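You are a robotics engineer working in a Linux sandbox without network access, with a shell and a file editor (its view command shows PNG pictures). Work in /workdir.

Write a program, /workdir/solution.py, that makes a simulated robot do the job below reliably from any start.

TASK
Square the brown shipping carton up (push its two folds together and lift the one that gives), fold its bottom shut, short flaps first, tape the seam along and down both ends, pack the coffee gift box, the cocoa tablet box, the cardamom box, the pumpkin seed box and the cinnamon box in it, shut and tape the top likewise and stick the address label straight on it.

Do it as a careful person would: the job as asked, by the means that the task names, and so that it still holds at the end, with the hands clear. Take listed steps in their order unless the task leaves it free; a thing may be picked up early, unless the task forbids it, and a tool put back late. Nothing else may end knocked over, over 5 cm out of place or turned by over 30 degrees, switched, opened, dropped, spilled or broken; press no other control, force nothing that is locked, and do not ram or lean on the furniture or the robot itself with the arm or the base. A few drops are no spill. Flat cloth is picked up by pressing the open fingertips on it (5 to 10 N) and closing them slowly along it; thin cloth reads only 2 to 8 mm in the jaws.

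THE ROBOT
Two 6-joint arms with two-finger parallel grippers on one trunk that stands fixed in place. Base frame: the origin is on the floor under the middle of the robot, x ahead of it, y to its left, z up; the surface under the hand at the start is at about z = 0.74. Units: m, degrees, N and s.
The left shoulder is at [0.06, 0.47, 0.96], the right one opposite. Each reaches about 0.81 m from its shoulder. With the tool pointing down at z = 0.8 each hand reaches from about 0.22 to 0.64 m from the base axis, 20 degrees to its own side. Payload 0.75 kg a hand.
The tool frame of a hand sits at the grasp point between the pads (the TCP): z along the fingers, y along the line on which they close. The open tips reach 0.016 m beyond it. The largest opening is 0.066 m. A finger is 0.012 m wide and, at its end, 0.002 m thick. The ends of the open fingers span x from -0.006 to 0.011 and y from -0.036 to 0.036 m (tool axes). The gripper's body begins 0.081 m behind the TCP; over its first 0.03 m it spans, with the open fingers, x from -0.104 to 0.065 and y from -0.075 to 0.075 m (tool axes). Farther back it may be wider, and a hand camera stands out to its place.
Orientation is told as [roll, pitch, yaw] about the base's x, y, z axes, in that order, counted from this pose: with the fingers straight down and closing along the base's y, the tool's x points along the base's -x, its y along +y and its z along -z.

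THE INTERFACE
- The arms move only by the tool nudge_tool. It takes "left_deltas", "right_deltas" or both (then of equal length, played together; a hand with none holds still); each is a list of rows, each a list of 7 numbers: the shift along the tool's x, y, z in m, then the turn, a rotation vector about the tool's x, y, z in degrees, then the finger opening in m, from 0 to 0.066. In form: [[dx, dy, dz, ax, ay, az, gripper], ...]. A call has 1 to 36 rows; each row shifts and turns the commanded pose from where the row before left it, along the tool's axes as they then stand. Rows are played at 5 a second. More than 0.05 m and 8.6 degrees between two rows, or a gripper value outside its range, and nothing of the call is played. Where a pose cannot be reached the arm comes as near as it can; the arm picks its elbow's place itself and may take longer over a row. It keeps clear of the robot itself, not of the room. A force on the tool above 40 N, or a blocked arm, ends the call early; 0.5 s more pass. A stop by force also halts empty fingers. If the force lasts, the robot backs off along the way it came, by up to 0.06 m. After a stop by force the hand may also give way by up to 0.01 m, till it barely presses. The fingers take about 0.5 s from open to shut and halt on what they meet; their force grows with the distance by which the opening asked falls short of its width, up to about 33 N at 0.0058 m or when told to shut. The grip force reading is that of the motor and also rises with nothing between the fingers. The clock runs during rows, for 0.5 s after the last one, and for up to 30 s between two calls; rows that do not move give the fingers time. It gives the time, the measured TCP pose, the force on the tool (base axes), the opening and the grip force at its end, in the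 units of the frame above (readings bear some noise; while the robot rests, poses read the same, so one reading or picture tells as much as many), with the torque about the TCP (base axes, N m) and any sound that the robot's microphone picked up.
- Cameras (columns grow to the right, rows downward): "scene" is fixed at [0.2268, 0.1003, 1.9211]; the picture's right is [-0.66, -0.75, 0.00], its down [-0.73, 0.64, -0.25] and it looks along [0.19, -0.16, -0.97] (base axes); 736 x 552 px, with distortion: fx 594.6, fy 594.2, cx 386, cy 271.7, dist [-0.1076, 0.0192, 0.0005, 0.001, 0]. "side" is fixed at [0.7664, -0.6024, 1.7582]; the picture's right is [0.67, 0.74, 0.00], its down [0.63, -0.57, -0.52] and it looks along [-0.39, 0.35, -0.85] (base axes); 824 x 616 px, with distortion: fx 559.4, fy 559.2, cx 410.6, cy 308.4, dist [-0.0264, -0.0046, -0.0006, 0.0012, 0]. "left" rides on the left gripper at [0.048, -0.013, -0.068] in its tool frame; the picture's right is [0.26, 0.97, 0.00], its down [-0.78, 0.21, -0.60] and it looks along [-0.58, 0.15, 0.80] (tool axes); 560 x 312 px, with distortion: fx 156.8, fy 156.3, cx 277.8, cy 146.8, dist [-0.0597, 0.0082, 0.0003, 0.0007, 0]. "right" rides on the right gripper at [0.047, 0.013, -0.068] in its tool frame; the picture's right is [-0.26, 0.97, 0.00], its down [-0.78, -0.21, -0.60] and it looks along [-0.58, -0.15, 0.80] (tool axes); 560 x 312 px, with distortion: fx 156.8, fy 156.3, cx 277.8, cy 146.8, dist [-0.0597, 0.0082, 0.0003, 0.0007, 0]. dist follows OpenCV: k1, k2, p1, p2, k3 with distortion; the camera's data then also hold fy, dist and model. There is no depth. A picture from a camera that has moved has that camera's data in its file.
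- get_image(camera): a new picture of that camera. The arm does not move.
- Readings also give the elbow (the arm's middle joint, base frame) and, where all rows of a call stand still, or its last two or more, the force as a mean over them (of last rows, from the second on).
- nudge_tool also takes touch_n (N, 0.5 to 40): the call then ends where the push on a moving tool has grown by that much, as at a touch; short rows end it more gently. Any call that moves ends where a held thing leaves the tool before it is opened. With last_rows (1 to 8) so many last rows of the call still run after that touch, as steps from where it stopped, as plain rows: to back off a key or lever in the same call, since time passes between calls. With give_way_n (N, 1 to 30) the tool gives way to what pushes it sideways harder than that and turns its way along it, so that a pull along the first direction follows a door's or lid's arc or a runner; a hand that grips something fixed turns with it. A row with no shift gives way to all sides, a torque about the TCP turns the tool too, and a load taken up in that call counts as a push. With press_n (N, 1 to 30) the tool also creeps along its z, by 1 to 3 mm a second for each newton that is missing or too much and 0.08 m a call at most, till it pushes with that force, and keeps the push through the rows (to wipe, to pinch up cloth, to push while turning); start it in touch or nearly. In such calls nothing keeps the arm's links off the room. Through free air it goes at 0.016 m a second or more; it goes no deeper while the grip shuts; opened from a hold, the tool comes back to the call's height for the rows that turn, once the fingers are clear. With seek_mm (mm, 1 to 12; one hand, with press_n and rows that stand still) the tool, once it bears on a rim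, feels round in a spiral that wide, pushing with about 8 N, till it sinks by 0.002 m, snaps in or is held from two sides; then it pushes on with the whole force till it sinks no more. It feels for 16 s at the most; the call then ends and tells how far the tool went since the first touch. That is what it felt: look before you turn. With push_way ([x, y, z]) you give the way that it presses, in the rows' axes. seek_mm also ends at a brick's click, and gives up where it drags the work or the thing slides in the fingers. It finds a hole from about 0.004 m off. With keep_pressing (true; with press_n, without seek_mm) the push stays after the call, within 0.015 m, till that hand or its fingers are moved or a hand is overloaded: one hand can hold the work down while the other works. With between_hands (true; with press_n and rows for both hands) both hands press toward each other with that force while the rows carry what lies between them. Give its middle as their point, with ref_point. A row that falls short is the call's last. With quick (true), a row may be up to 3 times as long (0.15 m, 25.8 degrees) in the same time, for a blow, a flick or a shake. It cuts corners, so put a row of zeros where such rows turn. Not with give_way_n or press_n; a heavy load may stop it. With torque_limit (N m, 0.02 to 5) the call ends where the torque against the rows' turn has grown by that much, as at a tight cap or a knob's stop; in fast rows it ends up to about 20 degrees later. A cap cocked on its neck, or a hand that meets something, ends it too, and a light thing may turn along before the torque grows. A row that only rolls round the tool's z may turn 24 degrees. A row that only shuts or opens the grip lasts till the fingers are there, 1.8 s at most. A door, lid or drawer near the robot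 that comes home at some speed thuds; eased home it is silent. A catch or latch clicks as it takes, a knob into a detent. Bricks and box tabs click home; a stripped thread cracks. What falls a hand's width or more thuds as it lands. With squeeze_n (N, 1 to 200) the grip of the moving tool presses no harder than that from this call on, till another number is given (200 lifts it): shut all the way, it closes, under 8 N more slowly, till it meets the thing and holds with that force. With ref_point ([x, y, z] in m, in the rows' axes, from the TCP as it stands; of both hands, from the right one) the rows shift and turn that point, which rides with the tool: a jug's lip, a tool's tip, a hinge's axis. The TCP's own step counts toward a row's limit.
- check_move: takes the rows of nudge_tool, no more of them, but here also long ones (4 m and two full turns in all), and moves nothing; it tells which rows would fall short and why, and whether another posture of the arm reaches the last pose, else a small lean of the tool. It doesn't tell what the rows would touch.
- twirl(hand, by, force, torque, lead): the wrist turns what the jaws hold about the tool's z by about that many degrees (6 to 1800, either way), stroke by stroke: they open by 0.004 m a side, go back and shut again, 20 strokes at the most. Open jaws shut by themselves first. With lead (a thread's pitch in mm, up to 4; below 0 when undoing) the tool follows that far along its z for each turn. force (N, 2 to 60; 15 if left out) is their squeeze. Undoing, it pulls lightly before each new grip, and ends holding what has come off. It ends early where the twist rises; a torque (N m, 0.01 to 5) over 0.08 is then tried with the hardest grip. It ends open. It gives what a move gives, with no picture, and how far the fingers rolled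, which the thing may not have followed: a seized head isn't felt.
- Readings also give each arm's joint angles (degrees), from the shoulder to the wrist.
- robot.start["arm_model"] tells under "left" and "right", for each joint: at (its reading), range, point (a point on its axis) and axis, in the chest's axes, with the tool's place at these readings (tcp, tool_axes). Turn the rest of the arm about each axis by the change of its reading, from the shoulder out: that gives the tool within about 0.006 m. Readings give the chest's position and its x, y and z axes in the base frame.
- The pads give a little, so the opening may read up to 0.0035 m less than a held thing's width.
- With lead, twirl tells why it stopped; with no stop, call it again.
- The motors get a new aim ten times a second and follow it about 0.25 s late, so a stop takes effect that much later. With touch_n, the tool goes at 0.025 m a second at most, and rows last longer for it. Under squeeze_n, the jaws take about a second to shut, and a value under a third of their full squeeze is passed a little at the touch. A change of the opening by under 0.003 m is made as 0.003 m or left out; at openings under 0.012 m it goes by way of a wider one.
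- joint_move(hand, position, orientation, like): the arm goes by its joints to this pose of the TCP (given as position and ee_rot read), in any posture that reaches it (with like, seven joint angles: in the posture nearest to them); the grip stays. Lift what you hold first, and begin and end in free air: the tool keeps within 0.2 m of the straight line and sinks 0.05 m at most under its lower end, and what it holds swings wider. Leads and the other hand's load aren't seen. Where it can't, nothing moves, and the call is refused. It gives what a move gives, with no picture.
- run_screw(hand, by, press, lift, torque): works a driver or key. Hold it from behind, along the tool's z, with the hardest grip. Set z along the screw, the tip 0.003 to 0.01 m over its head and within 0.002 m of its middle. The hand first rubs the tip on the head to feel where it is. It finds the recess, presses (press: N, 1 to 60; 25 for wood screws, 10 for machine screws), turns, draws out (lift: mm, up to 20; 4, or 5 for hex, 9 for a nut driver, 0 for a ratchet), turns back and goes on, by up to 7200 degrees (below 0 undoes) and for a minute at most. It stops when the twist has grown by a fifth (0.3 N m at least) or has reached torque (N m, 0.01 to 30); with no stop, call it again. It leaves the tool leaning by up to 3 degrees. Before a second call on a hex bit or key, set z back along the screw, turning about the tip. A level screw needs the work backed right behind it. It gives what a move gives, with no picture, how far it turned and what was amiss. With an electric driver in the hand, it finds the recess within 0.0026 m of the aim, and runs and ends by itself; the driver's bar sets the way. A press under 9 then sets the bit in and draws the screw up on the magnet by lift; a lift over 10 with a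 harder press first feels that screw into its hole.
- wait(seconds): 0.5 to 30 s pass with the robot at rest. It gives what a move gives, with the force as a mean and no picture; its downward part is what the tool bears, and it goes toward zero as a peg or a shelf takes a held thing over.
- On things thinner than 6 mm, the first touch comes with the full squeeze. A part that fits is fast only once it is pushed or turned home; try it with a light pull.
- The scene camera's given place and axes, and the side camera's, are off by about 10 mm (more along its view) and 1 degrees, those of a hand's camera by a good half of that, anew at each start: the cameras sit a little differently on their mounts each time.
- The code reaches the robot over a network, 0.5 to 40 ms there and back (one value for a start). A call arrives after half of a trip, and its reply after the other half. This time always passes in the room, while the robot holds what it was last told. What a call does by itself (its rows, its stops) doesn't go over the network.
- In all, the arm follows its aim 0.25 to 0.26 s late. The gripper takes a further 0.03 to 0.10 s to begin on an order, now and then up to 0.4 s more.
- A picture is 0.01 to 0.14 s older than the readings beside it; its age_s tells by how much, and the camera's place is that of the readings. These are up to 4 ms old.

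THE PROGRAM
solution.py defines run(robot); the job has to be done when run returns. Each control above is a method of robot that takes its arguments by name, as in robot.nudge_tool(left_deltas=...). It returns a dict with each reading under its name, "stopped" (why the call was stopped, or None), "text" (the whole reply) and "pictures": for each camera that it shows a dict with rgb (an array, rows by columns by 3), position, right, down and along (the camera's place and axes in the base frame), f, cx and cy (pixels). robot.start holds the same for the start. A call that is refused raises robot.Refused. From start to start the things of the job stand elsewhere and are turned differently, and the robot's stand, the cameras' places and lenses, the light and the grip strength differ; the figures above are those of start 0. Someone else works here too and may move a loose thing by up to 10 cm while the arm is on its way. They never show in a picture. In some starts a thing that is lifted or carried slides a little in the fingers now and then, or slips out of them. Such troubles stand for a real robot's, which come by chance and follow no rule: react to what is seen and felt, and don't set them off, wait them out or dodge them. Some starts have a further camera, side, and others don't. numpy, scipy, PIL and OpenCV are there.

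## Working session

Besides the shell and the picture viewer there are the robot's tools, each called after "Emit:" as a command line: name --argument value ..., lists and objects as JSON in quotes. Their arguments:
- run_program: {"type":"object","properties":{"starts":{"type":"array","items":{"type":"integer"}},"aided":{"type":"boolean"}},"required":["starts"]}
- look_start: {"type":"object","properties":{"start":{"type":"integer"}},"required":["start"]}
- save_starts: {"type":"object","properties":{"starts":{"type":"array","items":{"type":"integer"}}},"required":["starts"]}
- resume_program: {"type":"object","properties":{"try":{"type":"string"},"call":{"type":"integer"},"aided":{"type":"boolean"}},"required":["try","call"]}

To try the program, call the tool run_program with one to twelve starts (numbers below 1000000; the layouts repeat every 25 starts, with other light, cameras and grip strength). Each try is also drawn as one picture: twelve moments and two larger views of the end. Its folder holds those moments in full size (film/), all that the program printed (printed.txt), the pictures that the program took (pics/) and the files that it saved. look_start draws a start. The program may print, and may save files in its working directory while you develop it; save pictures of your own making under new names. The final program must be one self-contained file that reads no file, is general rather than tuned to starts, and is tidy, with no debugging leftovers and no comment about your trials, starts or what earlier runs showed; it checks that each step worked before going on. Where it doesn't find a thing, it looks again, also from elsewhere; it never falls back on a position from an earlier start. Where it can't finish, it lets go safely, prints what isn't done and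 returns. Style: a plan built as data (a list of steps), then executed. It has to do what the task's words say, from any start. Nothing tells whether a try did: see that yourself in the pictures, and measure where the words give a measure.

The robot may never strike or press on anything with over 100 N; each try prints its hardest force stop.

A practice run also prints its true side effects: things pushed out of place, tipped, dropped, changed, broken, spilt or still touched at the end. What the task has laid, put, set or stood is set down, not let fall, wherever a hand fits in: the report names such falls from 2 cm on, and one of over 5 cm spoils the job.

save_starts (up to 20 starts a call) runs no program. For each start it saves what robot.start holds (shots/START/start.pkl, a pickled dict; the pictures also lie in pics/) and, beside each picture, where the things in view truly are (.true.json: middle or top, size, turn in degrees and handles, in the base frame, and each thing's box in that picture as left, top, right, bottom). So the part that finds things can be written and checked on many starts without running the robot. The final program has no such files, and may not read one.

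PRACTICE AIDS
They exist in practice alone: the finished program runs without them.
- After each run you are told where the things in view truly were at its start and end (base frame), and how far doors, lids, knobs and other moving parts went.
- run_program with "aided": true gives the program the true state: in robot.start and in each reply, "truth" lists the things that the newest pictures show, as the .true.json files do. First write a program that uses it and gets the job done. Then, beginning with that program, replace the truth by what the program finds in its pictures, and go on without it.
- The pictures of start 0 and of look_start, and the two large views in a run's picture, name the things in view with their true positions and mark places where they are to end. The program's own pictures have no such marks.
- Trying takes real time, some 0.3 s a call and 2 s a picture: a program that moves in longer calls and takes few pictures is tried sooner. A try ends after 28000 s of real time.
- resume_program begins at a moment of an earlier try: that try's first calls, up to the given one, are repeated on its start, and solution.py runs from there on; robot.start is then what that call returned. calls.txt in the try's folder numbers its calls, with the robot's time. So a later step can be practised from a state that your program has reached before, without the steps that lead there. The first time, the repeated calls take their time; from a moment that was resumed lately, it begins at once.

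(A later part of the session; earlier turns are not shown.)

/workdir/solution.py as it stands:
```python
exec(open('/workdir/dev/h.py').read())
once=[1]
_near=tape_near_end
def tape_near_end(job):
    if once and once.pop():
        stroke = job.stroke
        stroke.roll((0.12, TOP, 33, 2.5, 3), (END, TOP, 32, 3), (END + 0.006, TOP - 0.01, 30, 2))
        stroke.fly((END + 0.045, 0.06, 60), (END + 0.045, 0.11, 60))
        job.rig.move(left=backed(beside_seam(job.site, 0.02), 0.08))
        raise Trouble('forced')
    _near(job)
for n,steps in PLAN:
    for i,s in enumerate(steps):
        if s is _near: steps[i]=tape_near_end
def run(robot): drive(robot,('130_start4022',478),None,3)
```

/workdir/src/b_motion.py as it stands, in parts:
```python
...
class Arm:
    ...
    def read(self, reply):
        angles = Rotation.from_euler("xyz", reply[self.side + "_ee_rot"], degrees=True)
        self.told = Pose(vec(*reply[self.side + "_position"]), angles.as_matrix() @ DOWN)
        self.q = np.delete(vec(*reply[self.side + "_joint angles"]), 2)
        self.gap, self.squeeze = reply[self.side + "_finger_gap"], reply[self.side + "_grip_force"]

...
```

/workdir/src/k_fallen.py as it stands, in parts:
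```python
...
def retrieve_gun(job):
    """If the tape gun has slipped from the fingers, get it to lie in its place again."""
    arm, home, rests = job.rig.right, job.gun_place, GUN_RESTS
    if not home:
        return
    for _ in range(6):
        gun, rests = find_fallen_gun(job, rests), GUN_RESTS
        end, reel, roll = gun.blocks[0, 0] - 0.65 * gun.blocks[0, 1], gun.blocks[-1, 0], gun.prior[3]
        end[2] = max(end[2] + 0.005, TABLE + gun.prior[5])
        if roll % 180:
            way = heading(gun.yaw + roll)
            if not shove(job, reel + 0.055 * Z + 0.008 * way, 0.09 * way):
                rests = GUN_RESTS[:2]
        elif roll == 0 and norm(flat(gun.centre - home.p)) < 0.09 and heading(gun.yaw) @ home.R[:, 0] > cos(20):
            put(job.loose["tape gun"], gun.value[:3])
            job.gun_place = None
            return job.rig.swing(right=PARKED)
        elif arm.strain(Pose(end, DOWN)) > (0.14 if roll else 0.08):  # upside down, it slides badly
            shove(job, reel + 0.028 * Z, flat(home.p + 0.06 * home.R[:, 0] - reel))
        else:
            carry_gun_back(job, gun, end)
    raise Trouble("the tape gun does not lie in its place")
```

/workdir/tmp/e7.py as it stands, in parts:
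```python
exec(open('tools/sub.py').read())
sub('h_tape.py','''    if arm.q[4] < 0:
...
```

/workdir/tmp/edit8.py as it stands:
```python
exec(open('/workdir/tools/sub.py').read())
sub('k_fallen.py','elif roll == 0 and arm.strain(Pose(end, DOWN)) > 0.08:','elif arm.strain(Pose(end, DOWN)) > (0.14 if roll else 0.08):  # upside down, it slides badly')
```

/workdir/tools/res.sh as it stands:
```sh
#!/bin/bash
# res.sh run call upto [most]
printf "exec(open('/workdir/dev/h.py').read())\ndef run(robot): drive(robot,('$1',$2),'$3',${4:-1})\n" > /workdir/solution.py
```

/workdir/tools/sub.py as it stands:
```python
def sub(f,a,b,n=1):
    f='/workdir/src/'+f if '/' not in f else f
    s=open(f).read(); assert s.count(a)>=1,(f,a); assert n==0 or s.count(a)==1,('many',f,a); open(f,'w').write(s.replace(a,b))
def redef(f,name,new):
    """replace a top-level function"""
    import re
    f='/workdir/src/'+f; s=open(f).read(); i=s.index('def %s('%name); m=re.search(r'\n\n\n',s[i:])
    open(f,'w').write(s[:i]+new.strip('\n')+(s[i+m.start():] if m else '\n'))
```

```bash
cd /workdir && cat runs/132_start4022/log.txt | cut -c1-220
```

```text
MARK 478 tape_near_end
 479 want [145  60] 30 true [153  -7  55] al 34 ax [1 1] lag [-5 -1 -2] slid [-1  2] -0.3 fl 90 90 rips 1
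TROUBLE 481 tape_near_end forced
at 481  th=92 c [421 -50 792] yaw=-18.2 tilt=0 roll=180 bt=90 ft=90 lt=90 rt=90 lag [ 1  3 -5] [ 2  1 -9]
PRINT Trouble: forced
MARK 481 let_go
SND 485 snap
STOP 490 stopped in row 36 (right hand): the held thing left the tool; the commanded pose is now th
SND 490 thud
over 494 roller in hand [ 208 -105  123] turn [ 29.1 -25.5 114.4] gap 0.0 lag [-2  0  0] [  -5   15  124   98   87 -158]
done 0s 496 STALE th=92 c [421 -50 792] yaw=-18.2 tilt=0 roll=180 bt=90 ft=90 lt=90 rt=90 lag [-1  4  1] [-1  1  2]
MARK 496 review
  seen 500 [419 -51] [162  87   6  10  15  17] err [-2 -2] yaw 0.1 th -5.0 match 0.73 0.59 0.54
  seen 500 [418 -51] [162  87  53  10  52  48] err [-3 -2] yaw 0.1 th -5.0 match 0.76 0.55 0.52
  seen 500 [418 -51] [162  87  46  10  89  90] err [-3 -1] yaw 0.1 th -5.3 match 0.76 0.61 0.52
  seen 500 [419 -51] [162  87  92  90  88  89] err [-2 -2] yaw 0.1 th -4.7 match 0.89 0.82 0.92
  confirm 500 tape scene 0.01
done 22s 501 STALE th=92 c [421 -50 792] yaw=-18.3 tilt=0 roll=180 bt=90 ft=90 lt=90 rt=90 lag [ 3  4 -1] [-2 -1  0]
MARK 501 retrieve_gun
  fallen 504 [0.63 0.16 0.24 0.17 0.04] [ 766 -338] 130 [ 0.3806 -2.1718  0.0272] | true h [ 770 -340  769] yaw 138 pitch 0 tilt 0
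   gun pressed 508 h [ 772 -340  769] yaw 138 pitch 0 tilt 0 handle in hand [-88 -92  68] gap 0.0 lag [ 4  3 15] q5 18
  fallen 513 [0.64 0.   0.23 0.17 0.06] [ 724 -340] 129 [1.489  0.7025 0.0206] | true h [ 721 -336  769] yaw 138 pitch 0 tilt 0
   gun pressed 516 h [ 729 -333  769] yaw 138 pitch 0 tilt 0 handle in hand [-90 -82  56] gap 0.0 lag [ 6  1 26] q5 19
  fallen 521 [0.55 0.06 0.16 0.24 0.03] [ 706 -330] 133 [0.9272 3.3599 0.0226] | true h [ 702 -324  769] yaw 143 pitch 0 tilt 0
   gun pressed 525 h [ 711 -321  769] yaw 143 pitch 0 tilt 0 handle in hand [-94 -74  51] gap 0.0 lag [10  2 30] q5 20
  fallen 530 [0.56 0.06 0.19 0.21 0.02] [ 699 -316] 136 [ 1.0496 -2.172   0.0282] | true h [ 705 -319  769] yaw 145 pitch 0 tilt 0
   gun pressed 534 h [ 707 -318  769] yaw 144 pitch 0 tilt 0 handle in hand [-114  -74   47] gap 0.0 lag [ 0  0 11] q5 21
  fallen 539 [0.51 0.13 0.17 0.14 0.06] [ 713 -325] 136 [1.6828 2.165  0.0221] | true h [ 709 -321  769] yaw 146 pitch 0 tilt 0
   gun pressed 543 h [ 715 -318  769] yaw 146 pitch 0 tilt 0 handle in hand [-100  -67   51] gap 0.0 lag [ 6  1 27] q5 19
  fallen 548 [0.54 0.15 0.17 0.14 0.01] [ 698 -318] 138 [ 0.6868 -1.774   0.027 ] | true h [ 702 -320  769] yaw 146 pitch 0 tilt 0
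   gun pressed 551 h [ 707 -318  769] yaw 146 pitch 0 tilt 0 handle in hand [-117  -68   45] gap 0.0 lag [ 1 -1 13] q5 20
TROUBLE 553 retrieve_gun the tape gun does not lie in its place
at 553 STALE th=92 c [421 -50 792] yaw=-18.2 tilt=0 roll=180 bt=90 ft=90 lt=90 rt=90 lag [1 5 0] [ 0  2 -3]
PRINT Trouble: the tape gun does not lie in its place
MARK 553 let_go
done 0s 554 STALE th=92 c [421 -50 792] yaw=-18.2 tilt=0 roll=180 bt=90 ft=90 lt=90 rt=90 lag [1 5 0] [ 0  2 -3]
MARK 554 review
  seen 558 [419 -52] [162  88   2  10  15  15] err [-2 -2] yaw 0.2 th -4.4 match 0.73 0.51 0.50
  seen 558 [418 -51] [162  87  48  10  45  48] err [-2 -2] yaw 0.2 th -4.9 match 0.76 0.58 0.49
  seen 558 [419 -51] [162  87  48  10  89  89] err [-2 -2] yaw 0.1 th -4.9 match 0.80 0.67 0.50
  seen 558 [420 -51] [162  88  89  90  88  89] err [-1 -2] yaw 0.2 th -4.2 match 0.85 0.80 0.92
  confirm 558 tape scene 0.33
done 11s 559 STALE th=92 c [421 -50 792] yaw=-18.3 tilt=0 roll=180 bt=90 ft=90 lt=90 rt=90 lag [2 4 1] [-2 -1 -2]
MARK 559 retrieve_gun
  fallen 562 [0.52 0.21 0.18 0.15 0.03] [ 717 -320] 137 [2.2091 0.4876 0.0204] | true h [ 713 -317  769] yaw 146 pitch 0 tilt 0
   gun pressed 566 h [ 719 -314  769] yaw 147 pitch 0 tilt 0 handle in hand [-104  -65   53] gap 0.0 lag [ 4  0 25] q5 20
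  fallen 571 [0.54 0.12 0.18 0.14 0.03] [ 718 -316] 138 [2.5997 0.9451 0.0183] | true h [ 713 -313  769] yaw 147 pitch 0 tilt 0
   gun pressed 574 h [ 721 -309  769] yaw 147 pitch 0 tilt 0 handle in hand [-100  -69   54] gap 0.0 lag [ 8  5 28] q5 20
  fallen 579 [0.5  0.08 0.16 0.12 0.01] [ 700 -310] 140 [-0.1661 -2.0161  0.0273] | true h [ 705 -312  769] yaw 149 pitch 0 tilt 0
   gun pressed 583 h [ 705 -312  769] yaw 149 pitch 0 tilt 0 handle in hand [-115  -68   46] gap 0.0 lag [ 2  3 13] q5 21
  fallen 588 [0.52 0.13 0.22 0.12 0.01] [ 704 -311] 141 [ 0.4061 -1.8462  0.0269] | true h [ 709 -313  769] yaw 149 pitch 0 tilt 0
   gun pressed 592 h [ 711 -312  769] yaw 149 pitch 0 tilt 0 handle in hand [-118  -66   46] gap 0.0 lag [ 1  2 14] q5 21
  fallen 597 [0.54 0.15 0.07 0.1  0.  ] [ 709 -309] 142 [-0.2988 -2.3075  0.0282] | true h [ 714 -311  769] yaw 150 pitch 0 tilt 0
   gun pressed 601 h [ 719 -309  769] yaw 150 pitch 0 tilt 0 handle in hand [-119  -63   50] gap 0.0 lag [ 3  2 12] q5 21
  fallen 606 [0.56 0.05 0.18 0.11 0.01] [ 715 -307] 141 [ 0.2829 -2.1155  0.0273] | true h [ 719 -309  769] yaw 150 pitch 0 tilt 0
   gun pressed 609 h [ 722 -308  769] yaw 149 pitch 0 tilt 0 handle in hand [-116  -65   52] gap 0.0 lag [ 2  1 13] q5 20
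TROUBLE 611 retrieve_gun the tape gun does not lie in its place
at 611 STALE th=92 c [421 -50 792] yaw=-18.2 tilt=0 roll=180 bt=90 ft=90 lt=90 rt=90 lag [0 4 2] [1 2 3]
PRINT Trouble: the tape gun does not lie in its place
MARK 611 let_go
done 0s 612 STALE th=92 c [421 -50 792] yaw=-18.2 tilt=0 roll=180 bt=90 ft=90 lt=90 rt=90 lag [0 4 2] [0 2 3]
```

View /workdir/runs/132_start4022/film.png

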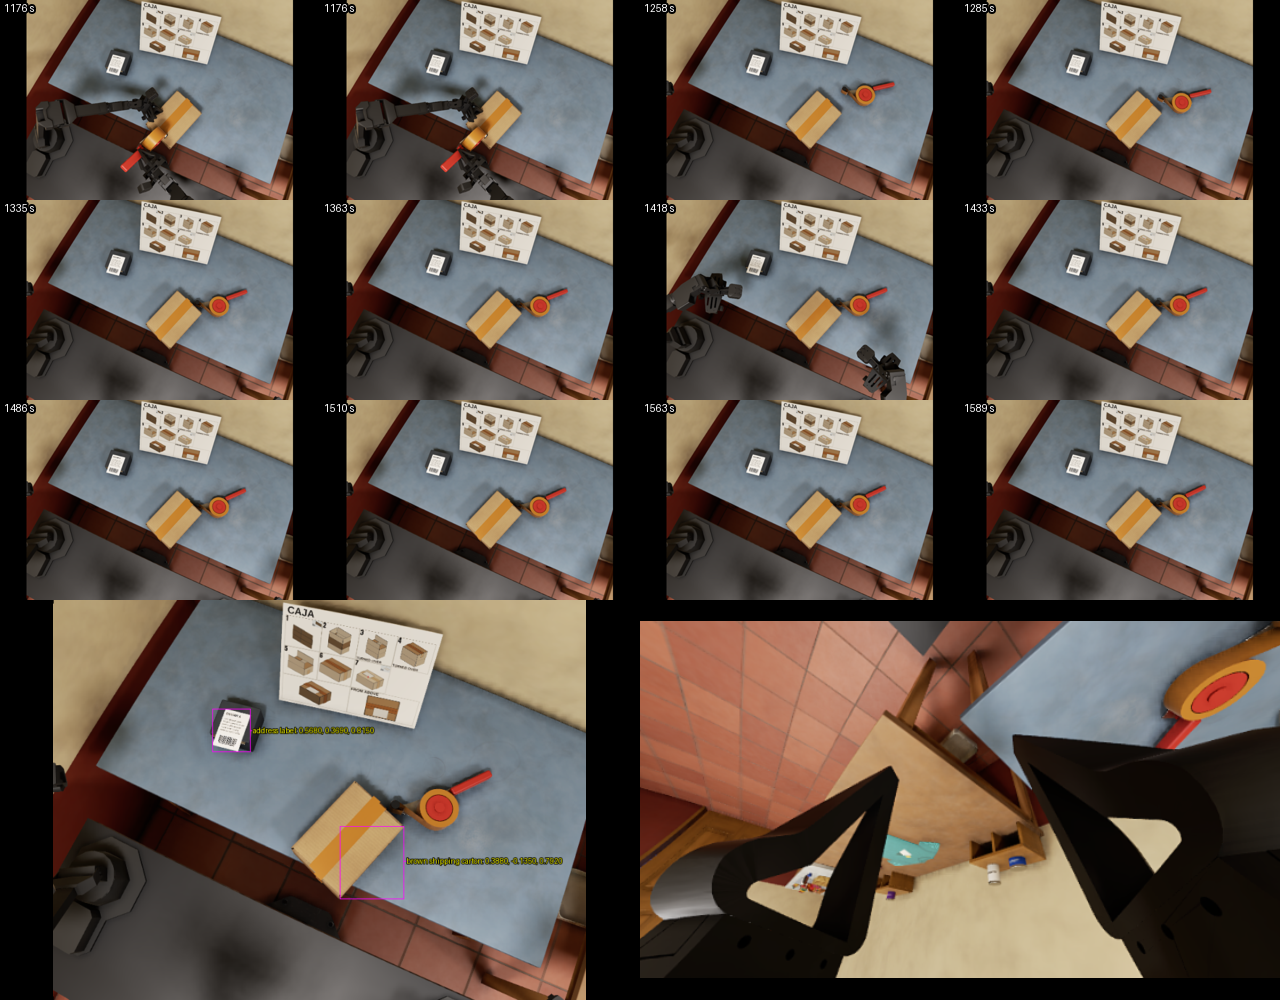

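```bash
cd /workdir && python - <<'EOF'
exec(open('tools/sub.py').read())
sub('k_fallen.py','''    for _ in range(6):
        gun, rests =''','''    for attempt in range(6):
        gun, rests =''')
sub('k_fallen.py','''> (0.14 if roll else 0.08):  # upside down, it slides badly''','''> (0.14 if roll or attempt > 1 else 0.08):  # it may not slide any nearer''')
EOF
tools/res.sh 132_start4022 501 check_tape 2
```

```text
(no output)
```

Emit:
resume_program --try "132_start4022" --call 501 --aided true

```text
start 4022: the program ran to its end; ended at 1545 s after 109 calls; force stops 0; side effects: coffee gift box was let fall 2 cm into its place; picture: runs/133_start4022/film.png
truly, at the start (base frame, m): brown shipping carton middle [0.483, 0.14, 0.742], turned -93.0 degrees; coffee gift box middle [0.415, 0.305, 0.76], turned -90.0 degrees; brown shipping carton inside top [0.439, 0.142, 0.828], turned -93.0 degrees; cocoa tablet box middle [0.412, 0.396, 0.758], turned 133.0 degrees; cardamom box middle [0.419, 0.507, 0.755], turned -29.0 degrees; pumpkin seed box middle [0.523, -0.485, 0.756], turned -141.0 degrees; cinnamon box middle [0.602, -0.386, 0.754], turned -100.0 degrees; address label middle [0.568, 0.369, 0.815], turned -81.0 degrees; label feeder middle [0.594, 0.373, 0.777], turned -81.0 degrees; brown shipping carton left wall middle [0.485, 0.175, 0.749], turned to 2.0 degrees (shut 90.0, open 0.0); brown shipping carton left bottom flap middle [0.395, 0.179, 0.749], turned to 0.0 degrees (shut 90.0, open 0.0); brown shipping carton left top flap middle [0.575, 0.171, 0.749], turned to 0.0 degrees (shut 90.0, open 0.0); brown shipping carton front bottom flap middle [0.39, 0.145, 0.742], turned to 0.0 degrees (shut 90.0, open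 0.0); brown shipping carton front top flap middle [0.577, 0.136, 0.742], turned to 0.0 degrees (shut 90.0, open 0.0)
truly, at the end (base frame, m): brown shipping carton middle [0.388, -0.14, 0.792], turned 160.0 degrees; address label middle [0.568, 0.369, 0.815], turned -81.0 degrees
truly, parts that move: brown shipping carton left wall turns from 90 (shut) to 0 (open) degrees: 2 at the start, 2 to 92 on the way, 92 at the end; brown shipping carton left bottom flap turns from 90 (shut) to 0 (open) degrees: 0 at the start, 0 to 0 on the way, 0 at the end; brown shipping carton left top flap turns from 90 (shut) to 0 (open) degrees: 0 at the start, 0 to 90 on the way, 90 at the end; brown shipping carton front bottom flap turns from 90 (shut) to 0 (open) degrees: 0 at the start, 0 to 0 on the way, 0 at the end; brown shipping carton front top flap turns from 90 (shut) to 0 (open) degrees: 0 at the start, 0 to 90.3 on the way, 90.2 at the end; brown shipping carton back top flap turns from 90 (shut) to 0 (open) degrees: 90.3 at the start, 90.2 to 90.3 on the way, 90.3 at the end; brown shipping carton back wall turns from 90 (shut) to 0 (open) degrees: 88 at the start, 88 to 88 on the way, 88 at the end; brown shipping carton right top flap turns from 90 (shut) to 0 (open) degrees: 90 at the start, 90 to 90 on the way, 90 at the end
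```

```bash
cd /workdir && grep -v "want" runs/133_start4022/log.txt | cut -c1-200
```

```text
MARK 501 retrieve_gun
  fallen 504 [0.02 0.09 0.15 0.17 0.03] [ 474 -298] 175 [275.8368 -27.8978   0.0284] | true h [ 469 -297  772] yaw 177 pitch 10 tilt 90
   gun pressed 508 h [ 469 -297  772] yaw 176 pitch 10 tilt 90 handle in hand [-119  -15   88] gap 0.0 lag [-1  1  2] q5 30
  fallen 513 [0.31 0.03] [ 476 -237] 157 [ 2.4989 -2.2101  0.0262] | true h [ 480 -238  769] yaw 165 pitch 0 tilt 0
   gun shut 518 h [ 479 -240  769] yaw 165 pitch 0 tilt 0 handle in hand [35  1 -1] gap 0.0219 lag [-2 -1 -2] q5 47
   gun up 519 h [ 468 -239 1039] yaw -176 pitch -73 tilt 75 handle in hand [22  0 35] gap 0.0218 lag [  1   2 -15] q5 49
   gun across 521 h [ 659 -259 1052] yaw 17 pitch -67 tilt 69 handle in hand [-7 -1 39] gap 0.0218 lag [ -1   3 -10] q5 -125
   gun down 523 h [ 483 -235  768] yaw 2 pitch 1 tilt 1 handle in hand [34  0  1] gap 0.0218 lag [-1  0  1] q5 -140
  fallen 529 [0.42 0.11 0.13 0.15 0.07] [ 485 -236] -7 [-0.656  -1.1417  0.0265] | true h [ 483 -235  769] yaw 2 pitch 0 tilt 0
done 19s 530 STALE th=92 c [421 -49 792] yaw=-18.4 tilt=0 roll=180 bt=90 ft=90 lt=90 rt=90 lag [1 4 0] [-1  0 -2]
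MARK 530 move_carton
done 0s 530 STALE th=92 c [421 -49 792] yaw=-18.4 tilt=0 roll=180 bt=90 ft=90 lt=90 rt=90 lag [1 4 0] [-1  0 -2]
MARK 530 fold_top_short_flaps
done 0s 530 STALE th=92 c [421 -49 792] yaw=-18.4 tilt=0 roll=180 bt=90 ft=90 lt=90 rt=90 lag [1 4 0] [-1  0 -2]
MARK 530 fold_long_flaps
long 535  th=92 c [421 -50 792] yaw=-18.3 tilt=0 roll=180 bt=90 ft=90 lt=90 rt=90 lag [-3 -2 10] [1 3 9]
tips [  1 -10   6]
  seen 542 [420 -56] [161  88  90  90  90  90] err [-2 -1] yaw 0.2 th -4.2 match 0.86
lid 121 0.8990773
lid 121 0.9732317
done 1s 542  th=92 c [422 -55 792] yaw=-19.5 tilt=0 roll=180 bt=90 ft=90 lt=90 rt=90 lag [  1 -10  33] [-1  0  4]
MARK 542 take_gun
  confirm 547 tape hand 0.89
  over 547 tape [ 489 -236] -8 err [ 6 -1] 0.6
shut 550 roller in hand [179  28  -4] turn [ 0.   0.1 -0.6] gap 0.0218 lag [ 0  0 -1] [  24   47   73    4   61 -148]
rolled 552 roller in hand [176  27 -10] turn [ 0.7  3.8 -1.3] gap 0.0218 lag [ 3 -1  1] [  -6   27  124   98   89 -172]
up 554 roller in hand [176  28 -12] turn [ 0.9  4.6 -1. ] gap 0.0218 lag [-1  0  1] [  -6   16  123   96   88 -158]
high 556 roller in hand [176  29 -12] turn [ 0.7  3.7 -1.6] gap 0.0218 lag [ 2  2 -6] [20  0 65  1 26  0]
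low 559 roller in hand [176  29 -10] turn [ 0.6  3.4 -0.9] gap 0.0218 lag [-1  0 -3] [ 20   0 118   0 -28   0]
done 1s 559  th=92 c [422 -55 792] yaw=-19.5 tilt=0 roll=180 bt=90 ft=90 lt=90 rt=90 lag [  0 -12  33] [-1  0 -3]
MARK 559 tape_far_end
  seen 562 [419 -56] [161  88  90  90  90  90] err [-3 -1] yaw 0.2 th -4.4 match 0.88
measured [175  30 -11] ['0.62', '0.67'] 563 roller in hand [176  30  -9] turn [ 0.7  3.5 -1.1] gap 0.0218 lag [-1  1  0] [ 17  33  74 -77 -52  64]
  seen 569 [418 -55] [161  88  90  90  90  90] err [-4  0] yaw 0.1 th -4.5 match 0.82
measured [184  29  -9] ['0.56', '0.55'] 570 roller in hand [181  29  -9] turn [ 0.6  3.2 -1.4] gap 0.0218 lag [  5   2 -10] [ 22  28  92 -59 -56  44]
done 2s 572  th=92 c [422 -55 792] yaw=-19.5 tilt=0 roll=180 bt=90 ft=90 lt=90 rt=90 lag [  0 -12  33] [3 0 6]
MARK 572 tape_seam
  seen 582 [421 -56] [161  88  90  90  90  90] err [-1 -1] yaw 0.3 th -3.9 match 0.78
done 1s 582  th=92 c [422 -55 792] yaw=-19.6 tilt=0 roll=180 bt=90 ft=90 lt=90 rt=90 lag [ 7 -1 23] [4 2 8]
MARK 582 tape_near_end
SND 590 snap
done 0s 592  th=92 c [422 -55 792] yaw=-19.5 tilt=0 roll=180 bt=90 ft=90 lt=90 rt=90 lag [ 2  2 -8] [ 3  4 -5]
MARK 592 put_gun_back
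over 600 roller in hand [182  29  -8] turn [ 0.6  3.1 -0.6] gap 0.0218 lag [-2 -1 -1] [  -6   15  123   96   88 -158]
laid 602 roller in hand [184  29  -2] turn [-0.  -0.  -0.4] gap 0.0218 lag [-1 -3 -2] [  24   45   76    4   60 -147]
done 0s 605 STALE th=92 c [422 -55 792] yaw=-19.5 tilt=0 roll=180 bt=90 ft=90 lt=90 rt=90 lag [ 1 -3 -4] [1 2 0]
MARK 605 check_tape
  seen 606 [421 -56] [161  88  90  90  90  90] err [-1 -1] yaw 0.1 th -4.4 match 0.85
   orange [0.67 0.67 0.63 0.61 0.6  0.59]
   orange [0.63 0.66 0.66 0.65 0.66 0.69]
   orange [0.94 0.92 0.9  0.83]
   orange [0.67 0.71 0.74 0.73 0.74 0.73]
   orange [0.67 0.61 0.57 0.56 0.58 0.62]
   orange [0.32 0.27 0.27 0.41]
done 1s 610 STALE th=92 c [422 -55 792] yaw=-19.5 tilt=0 roll=180 bt=90 ft=90 lt=90 rt=90 lag [5 1 1] [-1  2 -2]
MARK 610 end
```

```bash
cd /workdir && cp -r src tmp/src_133 && python tools/build.py && wc solution.py && head -40 solution.py && grep -n -i "log(\|debug\|truth\|trial\|start [0-9]\|open(\|pickle\|imwrite\|TODO\|DRY" solution.py; grep -n "#" solution.py | grep -v "# ----" | sed 's/.*# //' | tr '\n' '|' | cut -c1-6000
```

```text
undefined set()
unused set()
unread attributes set()
2113 lines; longest 142
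  2112  13316 106624 solution.py
"""Assembles a flat shipping carton, packs five boxes in it, tapes it shut and labels it.

Lengths are in metres and angles in degrees, in the robot's base frame.
"""
import re
from collections import namedtuple
from copy import deepcopy
from functools import partial

import cv2
import numpy as np
from scipy import ndimage
from scipy.spatial.transform import Rotation

# --------------------------------------------------------------------------- geometry

X, Y, Z = np.eye(3)
DOWN = np.diag([-1.0, 1.0, -1.0])  # tool axes with the fingers straight down
TABLE = 0.74
TIP = 0.016  # the fingertips reach this far beyond the tool's centre point
OPEN = 0.066

Pose = namedtuple("Pose", "p R gap", defaults=(None, None))  # None keeps that part as it is


class Trouble(Exception):
    """A step did not work."""


def require(condition, complaint):
    if not condition:
        raise Trouble(complaint)


def vec(*values):
    return np.array(values, float)


def norm(v):
    return float(np.linalg.norm(v))
575:        logs = np.log(cv2.GaussianBlur(self.rgb, (0, 0), 0.7) + 8)
tool axes with the fingers straight down|the fingertips reach this far beyond the tool's centre point|None keeps that part as it is|from the shoulder, with the upper arm upright|from the wrist to the tool's centre point|the wrist is kept this near to the shoulder|how far each joint trails its command|how far it sags for each metre of lever to the wrist|and from there to the fingers|how far it gives for each newton metre|out of the scene camera's view of the table|of the joints from their readings|shift and tilt of the shoulder|shift and turn of the hand camera|as read|where it is meant to be|the commanded pose that brings it there|in which sense each joint moved last|what a load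 adds to the joints' sag|whether the robot's command may differ from the one sent|the tint that overexposed pixels have lost|across its glints|the table's colour in each camera|the carton|from the middle of its walls|the level of the front wall while the carton lies on it|the level of the walls' middle, as the carton stands|the front, back, right and left upper flaps|A box's print has 13 strips from end to end. Each has four cells from the edge to the middle line,|and each cell three digits to the base 36 for its red, blue and light.|on which the arms stand|how far a thing may be off the place where it is looked for|The tape gun about the middle of its handle: x toward the roller, z along the roll's axis.|roll, pitch, handle's height|shares of a thing's outline or look that match|the middle and both ends of a block's top|of the table|what lies on the table|which arm holds which of these, and in what pose it took it|of the tape gun|the pose in which it was taken, till it lies there again|so far the lying carton stays open, at least, once its creases have given|where it is stood up|with the wrist nearer to the shoulder, an arm cannot press well along the table|lets both hands reach when the walls stand|leaves room for a hand at the near flaps|of the fingers on the flap: it lets the hand reach farther to the left|so far the left hand goes to hold the back flap down|the tool on the gun's handle|at this height the roller passes over standing flaps|of the arm that holds the gun, in N/m|where the roller's axis runs|a small shift and turn of the gun in the fingers|of them by the pull of the tape|the gun hangs beside the carton, with the wrist bent down|and bent up|how the gun is shifted and turned in the fingers|how far the arm runs above its goal|the handle gives this way in the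 fingers|the arm gives sideways too|the gun has slid out of the fingers a little|the blade cuts only a taut tape|taping draws the gun out of the fingers|the fingertips hold only end on|the hand leans so as to fit between the flaps|anew if the hand comes to rest on a flap's edge|it may be propped up on something|it may not slide any nearer|Each stage begins and ends with empty hands. After a mishap it begins anew, and steps that are done pass by themselves.|
```

Emit:
run_program --starts '[5000,5001,5002,5003,5004,5005,5006,5007,5008,5009,5021,5024]'

```text
start 5000: the program ran to its end; ended at 1156 s after 470 calls; force stops 0; side effects: none; picture: runs/134_start5000/film.png
truly, at the start (base frame, m): coffee gift box middle [0.403, 0.417, 0.76], turned -174.0 degrees; brown shipping carton inside top [0.425, -0.035, 0.828], turned -90.0 degrees; cocoa tablet box middle [0.345, 0.258, 0.758], turned -48.0 degrees; cardamom box middle [0.481, 0.371, 0.755], turned 174.0 degrees; pumpkin seed box middle [0.378, -0.599, 0.756], turned -132.0 degrees; cinnamon box middle [0.569, -0.592, 0.754], turned 11.0 degrees; address label middle [0.58, 0.21, 0.815], turned -90.0 degrees; brown shipping carton left bottom flap middle [0.38, 0.0, 0.749], turned to 0.0 degrees (shut 90.0, open 0.0); brown shipping carton left wall middle [0.47, 0.0, 0.749], turned to 2.0 degrees (shut 90.0, open 0.0); brown shipping carton front bottom flap middle [0.376, -0.035, 0.742], turned to 0.0 degrees (shut 90.0, open 0.0); brown shipping carton back bottom flap middle [0.376, -0.205, 0.752], turned to 0.0 degrees (shut 90.0, open 0.0); brown shipping carton right bottom flap middle [0.38, -0.24, 0.745], turned to -0.0 degrees (shut 90.0, open 0.0); label feeder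 middle [0.606, 0.21, 0.777], turned -90.0 degrees; brown shipping carton left top flap middle [0.56, 0.0, 0.749], turned to 0.0 degrees (shut 90.0, open 0.0); brown shipping carton back wall middle [0.47, -0.205, 0.752], turned to 178.0 degrees (shut 90.0, open 0.0); brown shipping carton right wall middle [0.47, -0.24, 0.745], turned to 2.0 degrees (shut 90.0, open 0.0)
truly, at the end (base frame, m): brown shipping carton middle [0.404, -0.145, 0.792], turned 158.0 degrees; coffee gift box middle [0.471, -0.133, 0.767], turned -111.0 degrees; brown shipping carton inside top [0.436, -0.065, 0.748], turned 158.0 degrees; cocoa tablet box middle [0.366, -0.092, 0.765], turned -112.0 degrees; cardamom box middle [0.41, -0.01, 0.762], turned -111.0 degrees; pumpkin seed box middle [0.509, -0.043, 0.763], turned 67.0 degrees; cinnamon box middle [0.497, -0.053, 0.793], turned -111.0 degrees; address label middle [0.457, -0.031, 0.845], turned -111.0 degrees; red tape gun middle [0.473, -0.439, 0.769], turned -13.0 degrees
truly, parts that move: brown shipping carton left bottom flap turns from 90 (shut) to 0 (open) degrees: 0 at the start, 0 to 172 on the way, 89.7 at the end; brown shipping carton left wall turns from 90 (shut) to 0 (open) degrees: 2 at the start, 2 to 135 on the way, 92 at the end; brown shipping carton front bottom flap turns from 90 (shut) to 0 (open) degrees: 0 at the start, -0.5 to 90.3 on the way, 90 at the end; brown shipping carton back bottom flap turns from 90 (shut) to 0 (open) degrees: 0 at the start, -6.2 to 90.4 on the way, 90 at the end; brown shipping carton right bottom flap turns from 90 (shut) to 0 (open) degrees: -0 at the start, -0 to 172 on the way, 89.7 at the end; brown shipping carton left top flap turns from 90 (shut) to 0 (open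) degrees: 0 at the start, -1.4 to 103.9 on the way, 90 at the end; brown shipping carton back wall turns from 90 (shut) to 0 (open) degrees: 178 at the start, 45 to 178 on the way, 88 at the end; brown shipping carton right wall turns from 90 (shut) to 0 (open) degrees: 2 at the start, 2 to 135 on the way, 92 at the end
The carton is packed, taped and labelled.

start 5001: the program ran to its end; ended at 1146 s after 475 calls; force stops 0; side effects: none; picture: runs/134_start5001/film.png
truly, at the start (base frame, m): brown shipping carton middle [0.441, 0.017, 0.742], turned -90.0 degrees; coffee gift box middle [0.525, 0.216, 0.76], turned -79.0 degrees; brown shipping carton inside top [0.396, 0.017, 0.828], turned -90.0 degrees; cocoa tablet box middle [0.59, 0.426, 0.758], turned 82.0 degrees; cardamom box middle [0.403, 0.319, 0.755], turned 40.0 degrees; pumpkin seed box middle [0.46, -0.545, 0.756], turned 85.0 degrees; cinnamon box middle [0.633, -0.53, 0.754], turned -90.0 degrees; address label middle [0.705, 0.259, 0.815], turned -93.0 degrees; brown shipping carton left wall middle [0.441, 0.052, 0.749], turned to 2.0 degrees (shut 90.0, open 0.0); brown shipping carton left bottom flap middle [0.351, 0.052, 0.749], turned to 0.0 degrees (shut 90.0, open 0.0); brown shipping carton left top flap middle [0.531, 0.051, 0.749], turned to 0.0 degrees (shut 90.0, open 0.0); brown shipping carton front bottom flap middle [0.347, 0.017, 0.742], turned to 0.0 degrees (shut 90.0, open 0.0); brown shipping carton back bottom flap middle [0.346, -0.153, 0.752], turned to 0.0 degrees (shut 90.0, open 0.0); brown shipping carton front top flap middle [0.535, 0.016, 0.742], turned to 0.0 degrees (shut 90.0, open 0.0); brown shipping carton right bottom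 flap middle [0.35, -0.188, 0.745], turned to -0.0 degrees (shut 90.0, open 0.0); brown shipping carton back wall middle [0.44, -0.153, 0.752], turned to 178.0 degrees (shut 90.0, open 0.0)
truly, at the end (base frame, m): brown shipping carton middle [0.378, -0.128, 0.792], turned 159.0 degrees; coffee gift box middle [0.444, -0.113, 0.767], turned -108.0 degrees; brown shipping carton inside top [0.409, -0.047, 0.748], turned 159.0 degrees; cocoa tablet box middle [0.343, -0.077, 0.765], turned 70.0 degrees; pumpkin seed box middle [0.483, -0.023, 0.763], turned -114.0 degrees; cinnamon box middle [0.479, -0.038, 0.793], turned -109.0 degrees; address label middle [0.428, -0.012, 0.845], turned -110.0 degrees
truly, parts that move: brown shipping carton left wall turns from 90 (shut) to 0 (open) degrees: 2 at the start, 2 to 135 on the way, 91.9 at the end; brown shipping carton left bottom flap turns from 90 (shut) to 0 (open) degrees: 0 at the start, -0.8 to 172 on the way, 89.7 at the end; brown shipping carton left top flap turns from 90 (shut) to 0 (open) degrees: 0 at the start, -1.3 to 109.6 on the way, 90 at the end; brown shipping carton front bottom flap turns from 90 (shut) to 0 (open) degrees: 0 at the start, -1.4 to 90.3 on the way, 90 at the end; brown shipping carton back bottom flap turns from 90 (shut) to 0 (open) degrees: 0 at the start, -7.8 to 90.3 on the way, 90 at the end; brown shipping carton front top flap turns from 90 (shut) to 0 (open) degrees: 0 at the start, -8.2 to 90.3 on the way, 90.1 at the end; brown shipping carton right bottom flap turns from 90 (shut) to 0 (open) degrees: -0 at the start, -0.1 to 172 on the way, 89.8 at the end; brown shipping carton back wall turns from 90 (shut) to 0 (open) degrees: 178 at the start, 45 to 178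 on the way, 88.1 at the end
The carton is packed, taped and labelled.

start 5002: the program ran to its end; ended at 1219 s after 515 calls; force stops 0; side effects: none; picture: runs/134_start5002/film.png
truly, at the start (base frame, m): coffee gift box middle [0.315, 0.504, 0.76], turned -21.0 degrees; brown shipping carton inside top [0.324, 0.075, 0.828], turned -73.0 degrees; cocoa tablet box middle [0.334, 0.319, 0.758], turned 65.0 degrees; cardamom box middle [0.447, 0.506, 0.755], turned 154.0 degrees; pumpkin seed box middle [0.375, -0.475, 0.756], turned 9.0 degrees; cinnamon box middle [0.662, -0.408, 0.754], turned -152.0 degrees; address label middle [0.55, 0.378, 0.815], turned -71.0 degrees; brown shipping carton back bottom flap middle [0.328, -0.102, 0.752], turned to 0.0 degrees (shut 90.0, open 0.0); brown shipping carton right bottom flap middle [0.342, -0.134, 0.745], turned to -0.0 degrees (shut 90.0, open 0.0); brown shipping carton front bottom flap middle [0.277, 0.06, 0.742], turned to 0.0 degrees (shut 90.0, open 0.0); brown shipping carton back wall middle [0.417, -0.074, 0.752], turned to 178.0 degrees (shut 90.0, open 0.0); brown shipping carton left bottom flap middle [0.27, 0.095, 0.749], turned to 0.0 degrees (shut 90.0, open 0.0); brown shipping carton left wall middle [0.356, 0.122, 0.749], turned to 2.0 degrees (shut 90.0, open 0.0); brown shipping carton left top flap middle [0.442, 0.149, 0.749], turned to 0.0 degrees (shut 90.0, open 0.0); brown shipping carton front top flap middle [0.456, 0.117, 0.742], turned to 0.0 degrees (shut 90.0, open 0.0); brown shipping carton back top flap middle [0.507, -0.045, 0.752], turned to 0.0 degrees (shut 90.0, open 0.0)
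truly, at the end (base frame, m): brown shipping carton middle [0.367, -0.117, 0.792], turned 158.0 degrees; coffee gift box middle [0.437, -0.107, 0.767], turned 70.0 degrees; brown shipping carton inside top [0.399, -0.037, 0.748], turned 158.0 degrees; cocoa tablet box middle [0.332, -0.057, 0.765], turned 70.0 degrees; cardamom box middle [0.378, 0.016, 0.762], turned 69.0 degrees; pumpkin seed box middle [0.47, -0.017, 0.763], turned -111.0 degrees; cinnamon box middle [0.466, -0.022, 0.793], turned -112.0 degrees; address label middle [0.415, 0.001, 0.845], turned -111.0 degrees
truly, parts that move: brown shipping carton back bottom flap turns from 90 (shut) to 0 (open) degrees: 0 at the start, -7.2 to 90.3 on the way, 90 at the end; brown shipping carton right bottom flap turns from 90 (shut) to 0 (open) degrees: -0 at the start, -0.3 to 172 on the way, 89.8 at the end; brown shipping carton front bottom flap turns from 90 (shut) to 0 (open) degrees: 0 at the start, -0.7 to 90.3 on the way, 90 at the end; brown shipping carton back wall turns from 90 (shut) to 0 (open) degrees: 178 at the start, 45 to 178 on the way, 88 at the end; brown shipping carton left bottom flap turns from 90 (shut) to 0 (open) degrees: 0 at the start, -1.1 to 172 on the way, 89.7 at the end; brown shipping carton left wall turns from 90 (shut) to 0 (open) degrees: 2 at the start, 2 to 135 on the way, 92 at the end; brown shipping carton left top flap turns from 90 (shut) to 0 (open) degrees: 0 at the start, -1.4 to 110 on the way, 90 at the end; brown shipping carton front top flap turns from 90 (shut) to 0 (open) degrees: 0 at the start, -3.7 to 90.3 on the way, 90.1 at the end
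Trouble: the cardamom box is not between the fingers
The carton is packed, taped and labelled.

start 5003: the program ran to its end; ended at 1169 s after 485 calls; force stops 0; side effects: none; picture: runs/134_start5003/film.png
truly, at the start (base frame, m): coffee gift box middle [0.33, 0.209, 0.76], turned 105.0 degrees; brown shipping carton inside top [0.425, 0.015, 0.828], turned -90.0 degrees; cocoa tablet box middle [0.479, 0.252, 0.758], turned -159.0 degrees; cardamom box middle [0.404, 0.396, 0.755], turned 61.0 degrees; pumpkin seed box middle [0.425, -0.576, 0.756], turned 176.0 degrees; cinnamon box middle [0.587, -0.537, 0.754], turned 99.0 degrees; address label middle [0.58, 0.26, 0.815], turned -90.0 degrees; brown shipping carton back bottom flap middle [0.376, -0.155, 0.752], turned to 0.0 degrees (shut 90.0, open 0.0); brown shipping carton right bottom flap middle [0.38, -0.19, 0.745], turned to -0.0 degrees (shut 90.0, open 0.0); brown shipping carton back wall middle [0.47, -0.155, 0.752], turned to 178.0 degrees (shut 90.0, open 0.0); brown shipping carton right wall middle [0.47, -0.19, 0.745], turned to 2.0 degrees (shut 90.0, open 0.0); brown shipping carton front bottom flap middle [0.376, 0.015, 0.742], turned to 0.0 degrees (shut 90.0, open 0.0); brown shipping carton back top flap middle [0.564, -0.155, 0.752], turned to 0.0 degrees (shut 90.0, open 0.0); brown shipping carton right top flap middle [0.56, -0.19, 0.745], turned to -0.0 degrees (shut 90.0, open 0.0); brown shipping carton left bottom flap middle [0.38, 0.05, 0.749], turned to 0.0 degrees (shut 90.0, open 0.0); brown shipping carton left wall middle [0.47, 0.05, 0.749], turned to 2.0 degrees (shut 90.0, open 0.0)
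truly, at the end (base frame, m): brown shipping carton middle [0.387, -0.15, 0.792], turned 159.0 degrees; coffee gift box middle [0.458, -0.143, 0.767], turned -108.0 degrees; cocoa tablet box middle [0.351, -0.098, 0.765], turned 69.0 degrees; cardamom box middle [0.39, -0.018, 0.762], turned 69.0 degrees; pumpkin seed box middle [0.483, -0.051, 0.763], turned 71.0 degrees; cinnamon box middle [0.485, -0.064, 0.793], turned 74.0 degrees; address label middle [0.437, -0.034, 0.845], turned -111.0 degrees
truly, parts that move: brown shipping carton back bottom flap turns from 90 (shut) to 0 (open) degrees: 0 at the start, -7.7 to 90.4 on the way, 90 at the end; brown shipping carton right bottom flap turns from 90 (shut) to 0 (open) degrees: -0 at the start, -0.4 to 172 on the way, 89.8 at the end; brown shipping carton back wall turns from 90 (shut) to 0 (open) degrees: 178 at the start, 45 to 178 on the way, 88 at the end; brown shipping carton right wall turns from 90 (shut) to 0 (open) degrees: 2 at the start, 2 to 135 on the way, 92 at the end; brown shipping carton front bottom flap turns from 90 (shut) to 0 (open) degrees: 0 at the start, -1.5 to 90.3 on the way, 90 at the end; brown shipping carton back top flap turns from 90 (shut) to 0 (open) degrees: 0 at the start, -1.3 to 90.3 on the way, 90.3 at the end; brown shipping carton right top flap turns from 90 (shut) to 0 (open) degrees: -0 at the start, -0 to 110.9 on the way, 90 at the end; brown shipping carton left bottom flap turns from 90 (shut) to 0 (open) degrees: 0 at the start, 0 to 172 on the way, 89.7 at the end
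The carton is packed, taped and labelled.

start 5004: the program ran to its end; ended at 1157 s after 471 calls; force stops 0; side effects: none; picture: runs/134_start5004/film.png
truly, at the start (base frame, m): coffee gift box middle [0.336, 0.305, 0.76], turned -80.0 degrees; brown shipping carton inside top [0.326, 0.098, 0.828], turned -66.0 degrees; cocoa tablet box middle [0.325, 0.413, 0.758], turned -176.0 degrees; cardamom box middle [0.34, 0.523, 0.755], turned 69.0 degrees; pumpkin seed box middle [0.53, -0.422, 0.756], turned -112.0 degrees; cinnamon box middle [0.395, -0.424, 0.754], turned -87.0 degrees; address label middle [0.6, 0.354, 0.815], turned -110.0 degrees; brown shipping carton back bottom flap middle [0.35, -0.077, 0.752], turned to 0.0 degrees (shut 90.0, open 0.0); brown shipping carton back wall middle [0.436, -0.039, 0.752], turned to 178.0 degrees (shut 90.0, open 0.0); brown shipping carton front bottom flap middle [0.281, 0.078, 0.742], turned to 0.0 degrees (shut 90.0, open 0.0); label feeder middle [0.624, 0.345, 0.777], turned -110.0 degrees; brown shipping carton left bottom flap middle [0.271, 0.112, 0.749], turned to 0.0 degrees (shut 90.0, open 0.0); brown shipping carton back top flap middle [0.521, -0.002, 0.752], turned to 0.0 degrees (shut 90.0, open 0.0); brown shipping carton left top flap middle [0.435, 0.185, 0.749], turned to 0.0 degrees (shut 90.0, open 0.0); brown shipping carton left wall middle [0.353, 0.148, 0.749], turned to 2.0 degrees (shut 90.0, open 0.0); brown shipping carton front top flap middle [0.453, 0.154, 0.742], turned to 0.0 degrees (shut 90.0, open 0.0)
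truly, at the end (base frame, m): brown shipping carton middle [0.367, -0.125, 0.792], turned 159.0 degrees; coffee gift box middle [0.436, -0.109, 0.767], turned 66.0 degrees; cocoa tablet box middle [0.33, -0.068, 0.765], turned -111.0 degrees; cardamom box middle [0.375, 0.011, 0.762], turned 69.0 degrees; pumpkin seed box middle [0.472, -0.018, 0.763], turned 66.0 degrees; cinnamon box middle [0.465, -0.033, 0.793], turned 69.0 degrees; address label middle [0.417, -0.008, 0.845], turned -112.0 degrees
truly, parts that move: brown shipping carton back bottom flap turns from 90 (shut) to 0 (open) degrees: 0 at the start, -4.3 to 90.4 on the way, 90 at the end; brown shipping carton back wall turns from 90 (shut) to 0 (open) degrees: 178 at the start, 45 to 178 on the way, 88.1 at the end; brown shipping carton front bottom flap turns from 90 (shut) to 0 (open) degrees: 0 at the start, -1.5 to 90.3 on the way, 90 at the end; brown shipping carton left bottom flap turns from 90 (shut) to 0 (open) degrees: 0 at the start, -0.4 to 172 on the way, 89.7 at the end; brown shipping carton back top flap turns from 90 (shut) to 0 (open) degrees: 0 at the start, -1.7 to 90.3 on the way, 90.3 at the end; brown shipping carton left top flap turns from 90 (shut) to 0 (open) degrees: 0 at the start, -1.3 to 106.2 on the way, 90 at the end; brown shipping carton left wall turns from 90 (shut) to 0 (open) degrees: 2 at the start, 2 to 135 on the way, 91.9 at the end; brown shipping carton front top flap turns from 90 (shut) to 0 (open) degrees: 0 at the start, -5.6 to 90.3 on the way, 90.1 at the end
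The carton is packed, taped and labelled.

start 5005: the program ran to its end; ended at 1119 s after 453 calls; force stops 0; side effects: none; picture: runs/134_start5005/film.png
truly, at the start (base frame, m): coffee gift box middle [0.571, 0.541, 0.76], turned -14.0 degrees; brown shipping carton inside top [0.454, 0.152, 0.828], turned -87.0 degrees; cocoa tablet box middle [0.489, 0.349, 0.758], turned 142.0 degrees; cardamom box middle [0.39, 0.556, 0.755], turned 162.0 degrees; pumpkin seed box middle [0.459, -0.443, 0.756], turned 77.0 degrees; cinnamon box middle [0.622, -0.407, 0.754], turned 111.0 degrees; address label middle [0.63, 0.41, 0.815], turned -90.0 degrees; brown shipping carton back bottom flap middle [0.412, -0.02, 0.752], turned to 0.0 degrees (shut 90.0, open 0.0); brown shipping carton right bottom flap middle [0.417, -0.055, 0.745], turned to -0.0 degrees (shut 90.0, open 0.0); brown shipping carton back wall middle [0.506, -0.016, 0.752], turned to 178.0 degrees (shut 90.0, open 0.0); brown shipping carton right wall middle [0.507, -0.051, 0.745], turned to 2.0 degrees (shut 90.0, open 0.0); brown shipping carton front bottom flap middle [0.404, 0.15, 0.742], turned to 0.0 degrees (shut 90.0, open 0.0); brown shipping carton left bottom flap middle [0.407, 0.185, 0.749], turned to 0.0 degrees (shut 90.0, open 0.0); brown shipping carton back top flap middle [0.599, -0.012, 0.752], turned to 0.0 degrees (shut 90.0, open 0.0); brown shipping carton left wall middle [0.497, 0.189, 0.749], turned to 2.0 degrees (shut 90.0, open 0.0); brown shipping carton right top flap middle [0.597, -0.047, 0.745], turned to -0.0 degrees (shut 90.0, open 0.0)
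truly, at the end (base frame, m): brown shipping carton middle [0.369, -0.114, 0.792], turned 155.0 degrees; coffee gift box middle [0.439, -0.106, 0.767], turned 66.0 degrees; brown shipping carton inside top [0.406, -0.036, 0.748], turned 155.0 degrees; cocoa tablet box middle [0.333, -0.05, 0.765], turned 65.0 degrees; pumpkin seed box middle [0.478, -0.018, 0.763], turned -117.0 degrees; cinnamon box middle [0.468, -0.029, 0.793], turned 68.0 degrees; address label middle [0.427, 0.0, 0.845], turned -115.0 degrees
truly, parts that move: brown shipping carton back bottom flap turns from 90 (shut) to 0 (open) degrees: 0 at the start, -4.7 to 90.4 on the way, 90 at the end; brown shipping carton right bottom flap turns from 90 (shut) to 0 (open) degrees: -0 at the start, -5 to 172 on the way, 89.8 at the end; brown shipping carton back wall turns from 90 (shut) to 0 (open) degrees: 178 at the start, 45 to 178 on the way, 88.1 at the end; brown shipping carton right wall turns from 90 (shut) to 0 (open) degrees: 2 at the start, 2 to 135 on the way, 91.9 at the end; brown shipping carton front bottom flap turns from 90 (shut) to 0 (open) degrees: 0 at the start, -1.5 to 90.4 on the way, 90 at the end; brown shipping carton left bottom flap turns from 90 (shut) to 0 (open) degrees: 0 at the start, -1.2 to 172 on the way, 89.8 at the end; brown shipping carton back top flap turns from 90 (shut) to 0 (open) degrees: 0 at the start, -1.4 to 90.3 on the way, 90.3 at the end; brown shipping carton left wall turns from 90 (shut) to 0 (open) degrees: 2 at the start, 2 to 135 on the way, 91.9 at the end
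The carton is packed, taped and labelled.

start 5006: the program ran to its end; ended at 1113 s after 459 calls; force stops 0; side effects: none; picture: runs/134_start5006/film.png
truly, at the start (base frame, m): brown shipping carton middle [0.399, 0.03, 0.742], turned -85.0 degrees; coffee gift box middle [0.574, 0.467, 0.76], turned 129.0 degrees; brown shipping carton inside top [0.354, 0.026, 0.828], turned -85.0 degrees; cocoa tablet box middle [0.499, 0.29, 0.758], turned -141.0 degrees; cardamom box middle [0.347, 0.216, 0.755], turned 150.0 degrees; pumpkin seed box middle [0.345, -0.498, 0.756], turned -31.0 degrees; cinnamon box middle [0.619, -0.498, 0.754], turned -128.0 degrees; address label middle [0.639, 0.298, 0.815], turned -62.0 degrees; brown shipping carton back bottom flap middle [0.321, -0.148, 0.752], turned to 0.0 degrees (shut 90.0, open 0.0); brown shipping carton back wall middle [0.414, -0.139, 0.752], turned to 178.0 degrees (shut 90.0, open 0.0); brown shipping carton front bottom flap middle [0.305, 0.022, 0.742], turned to 0.0 degrees (shut 90.0, open 0.0); brown shipping carton left top flap middle [0.485, 0.074, 0.749], turned to 0.0 degrees (shut 90.0, open 0.0); brown shipping carton back top flap middle [0.508, -0.13, 0.752], turned to 0.0 degrees (shut 90.0, open 0.0); brown shipping carton left bottom flap middle [0.306, 0.057, 0.749], turned to 0.0 degrees (shut 90.0, open 0.0); brown shipping carton left wall middle [0.395, 0.065, 0.749], turned to 2.0 degrees (shut 90.0, open 0.0); label feeder middle [0.662, 0.31, 0.777], turned -62.0 degrees
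truly, at the end (base frame, m): brown shipping carton middle [0.38, -0.131, 0.792], turned 157.0 degrees; coffee gift box middle [0.445, -0.12, 0.767], turned 69.0 degrees; brown shipping carton inside top [0.414, -0.051, 0.748], turned 157.0 degrees; cocoa tablet box middle [0.343, -0.076, 0.765], turned -111.0 degrees; pumpkin seed box middle [0.482, -0.034, 0.763], turned 69.0 degrees; cinnamon box middle [0.478, -0.047, 0.793], turned -112.0 degrees; address label middle [0.433, -0.017, 0.845], turned -112.0 degrees
truly, parts that move: brown shipping carton back bottom flap turns from 90 (shut) to 0 (open) degrees: 0 at the start, -4.2 to 90.3 on the way, 90 at the end; brown shipping carton back wall turns from 90 (shut) to 0 (open) degrees: 178 at the start, 45 to 178 on the way, 88 at the end; brown shipping carton front bottom flap turns from 90 (shut) to 0 (open) degrees: 0 at the start, -1.3 to 90.3 on the way, 90 at the end; brown shipping carton left top flap turns from 90 (shut) to 0 (open) degrees: 0 at the start, -1.3 to 105.5 on the way, 90 at the end; brown shipping carton back top flap turns from 90 (shut) to 0 (open) degrees: 0 at the start, -2.8 to 90.3 on the way, 90.3 at the end; brown shipping carton left bottom flap turns from 90 (shut) to 0 (open) degrees: 0 at the start, -0.7 to 172 on the way, 89.7 at the end; brown shipping carton left wall turns from 90 (shut) to 0 (open) degrees: 2 at the start, 2 to 135 on the way, 92 at the end; brown shipping carton front top flap turns from 90 (shut) to 0 (open) degrees: 0 at the start, -5 to 90.3 on the way, 90.1 at the end
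Trouble: the cocoa tablet box is not between the fingers
The carton is packed, taped and labelled.

start 5007: the program ran to its end; ended at 1167 s after 478 calls; force stops 0; side effects: none; picture: runs/134_start5007/film.png
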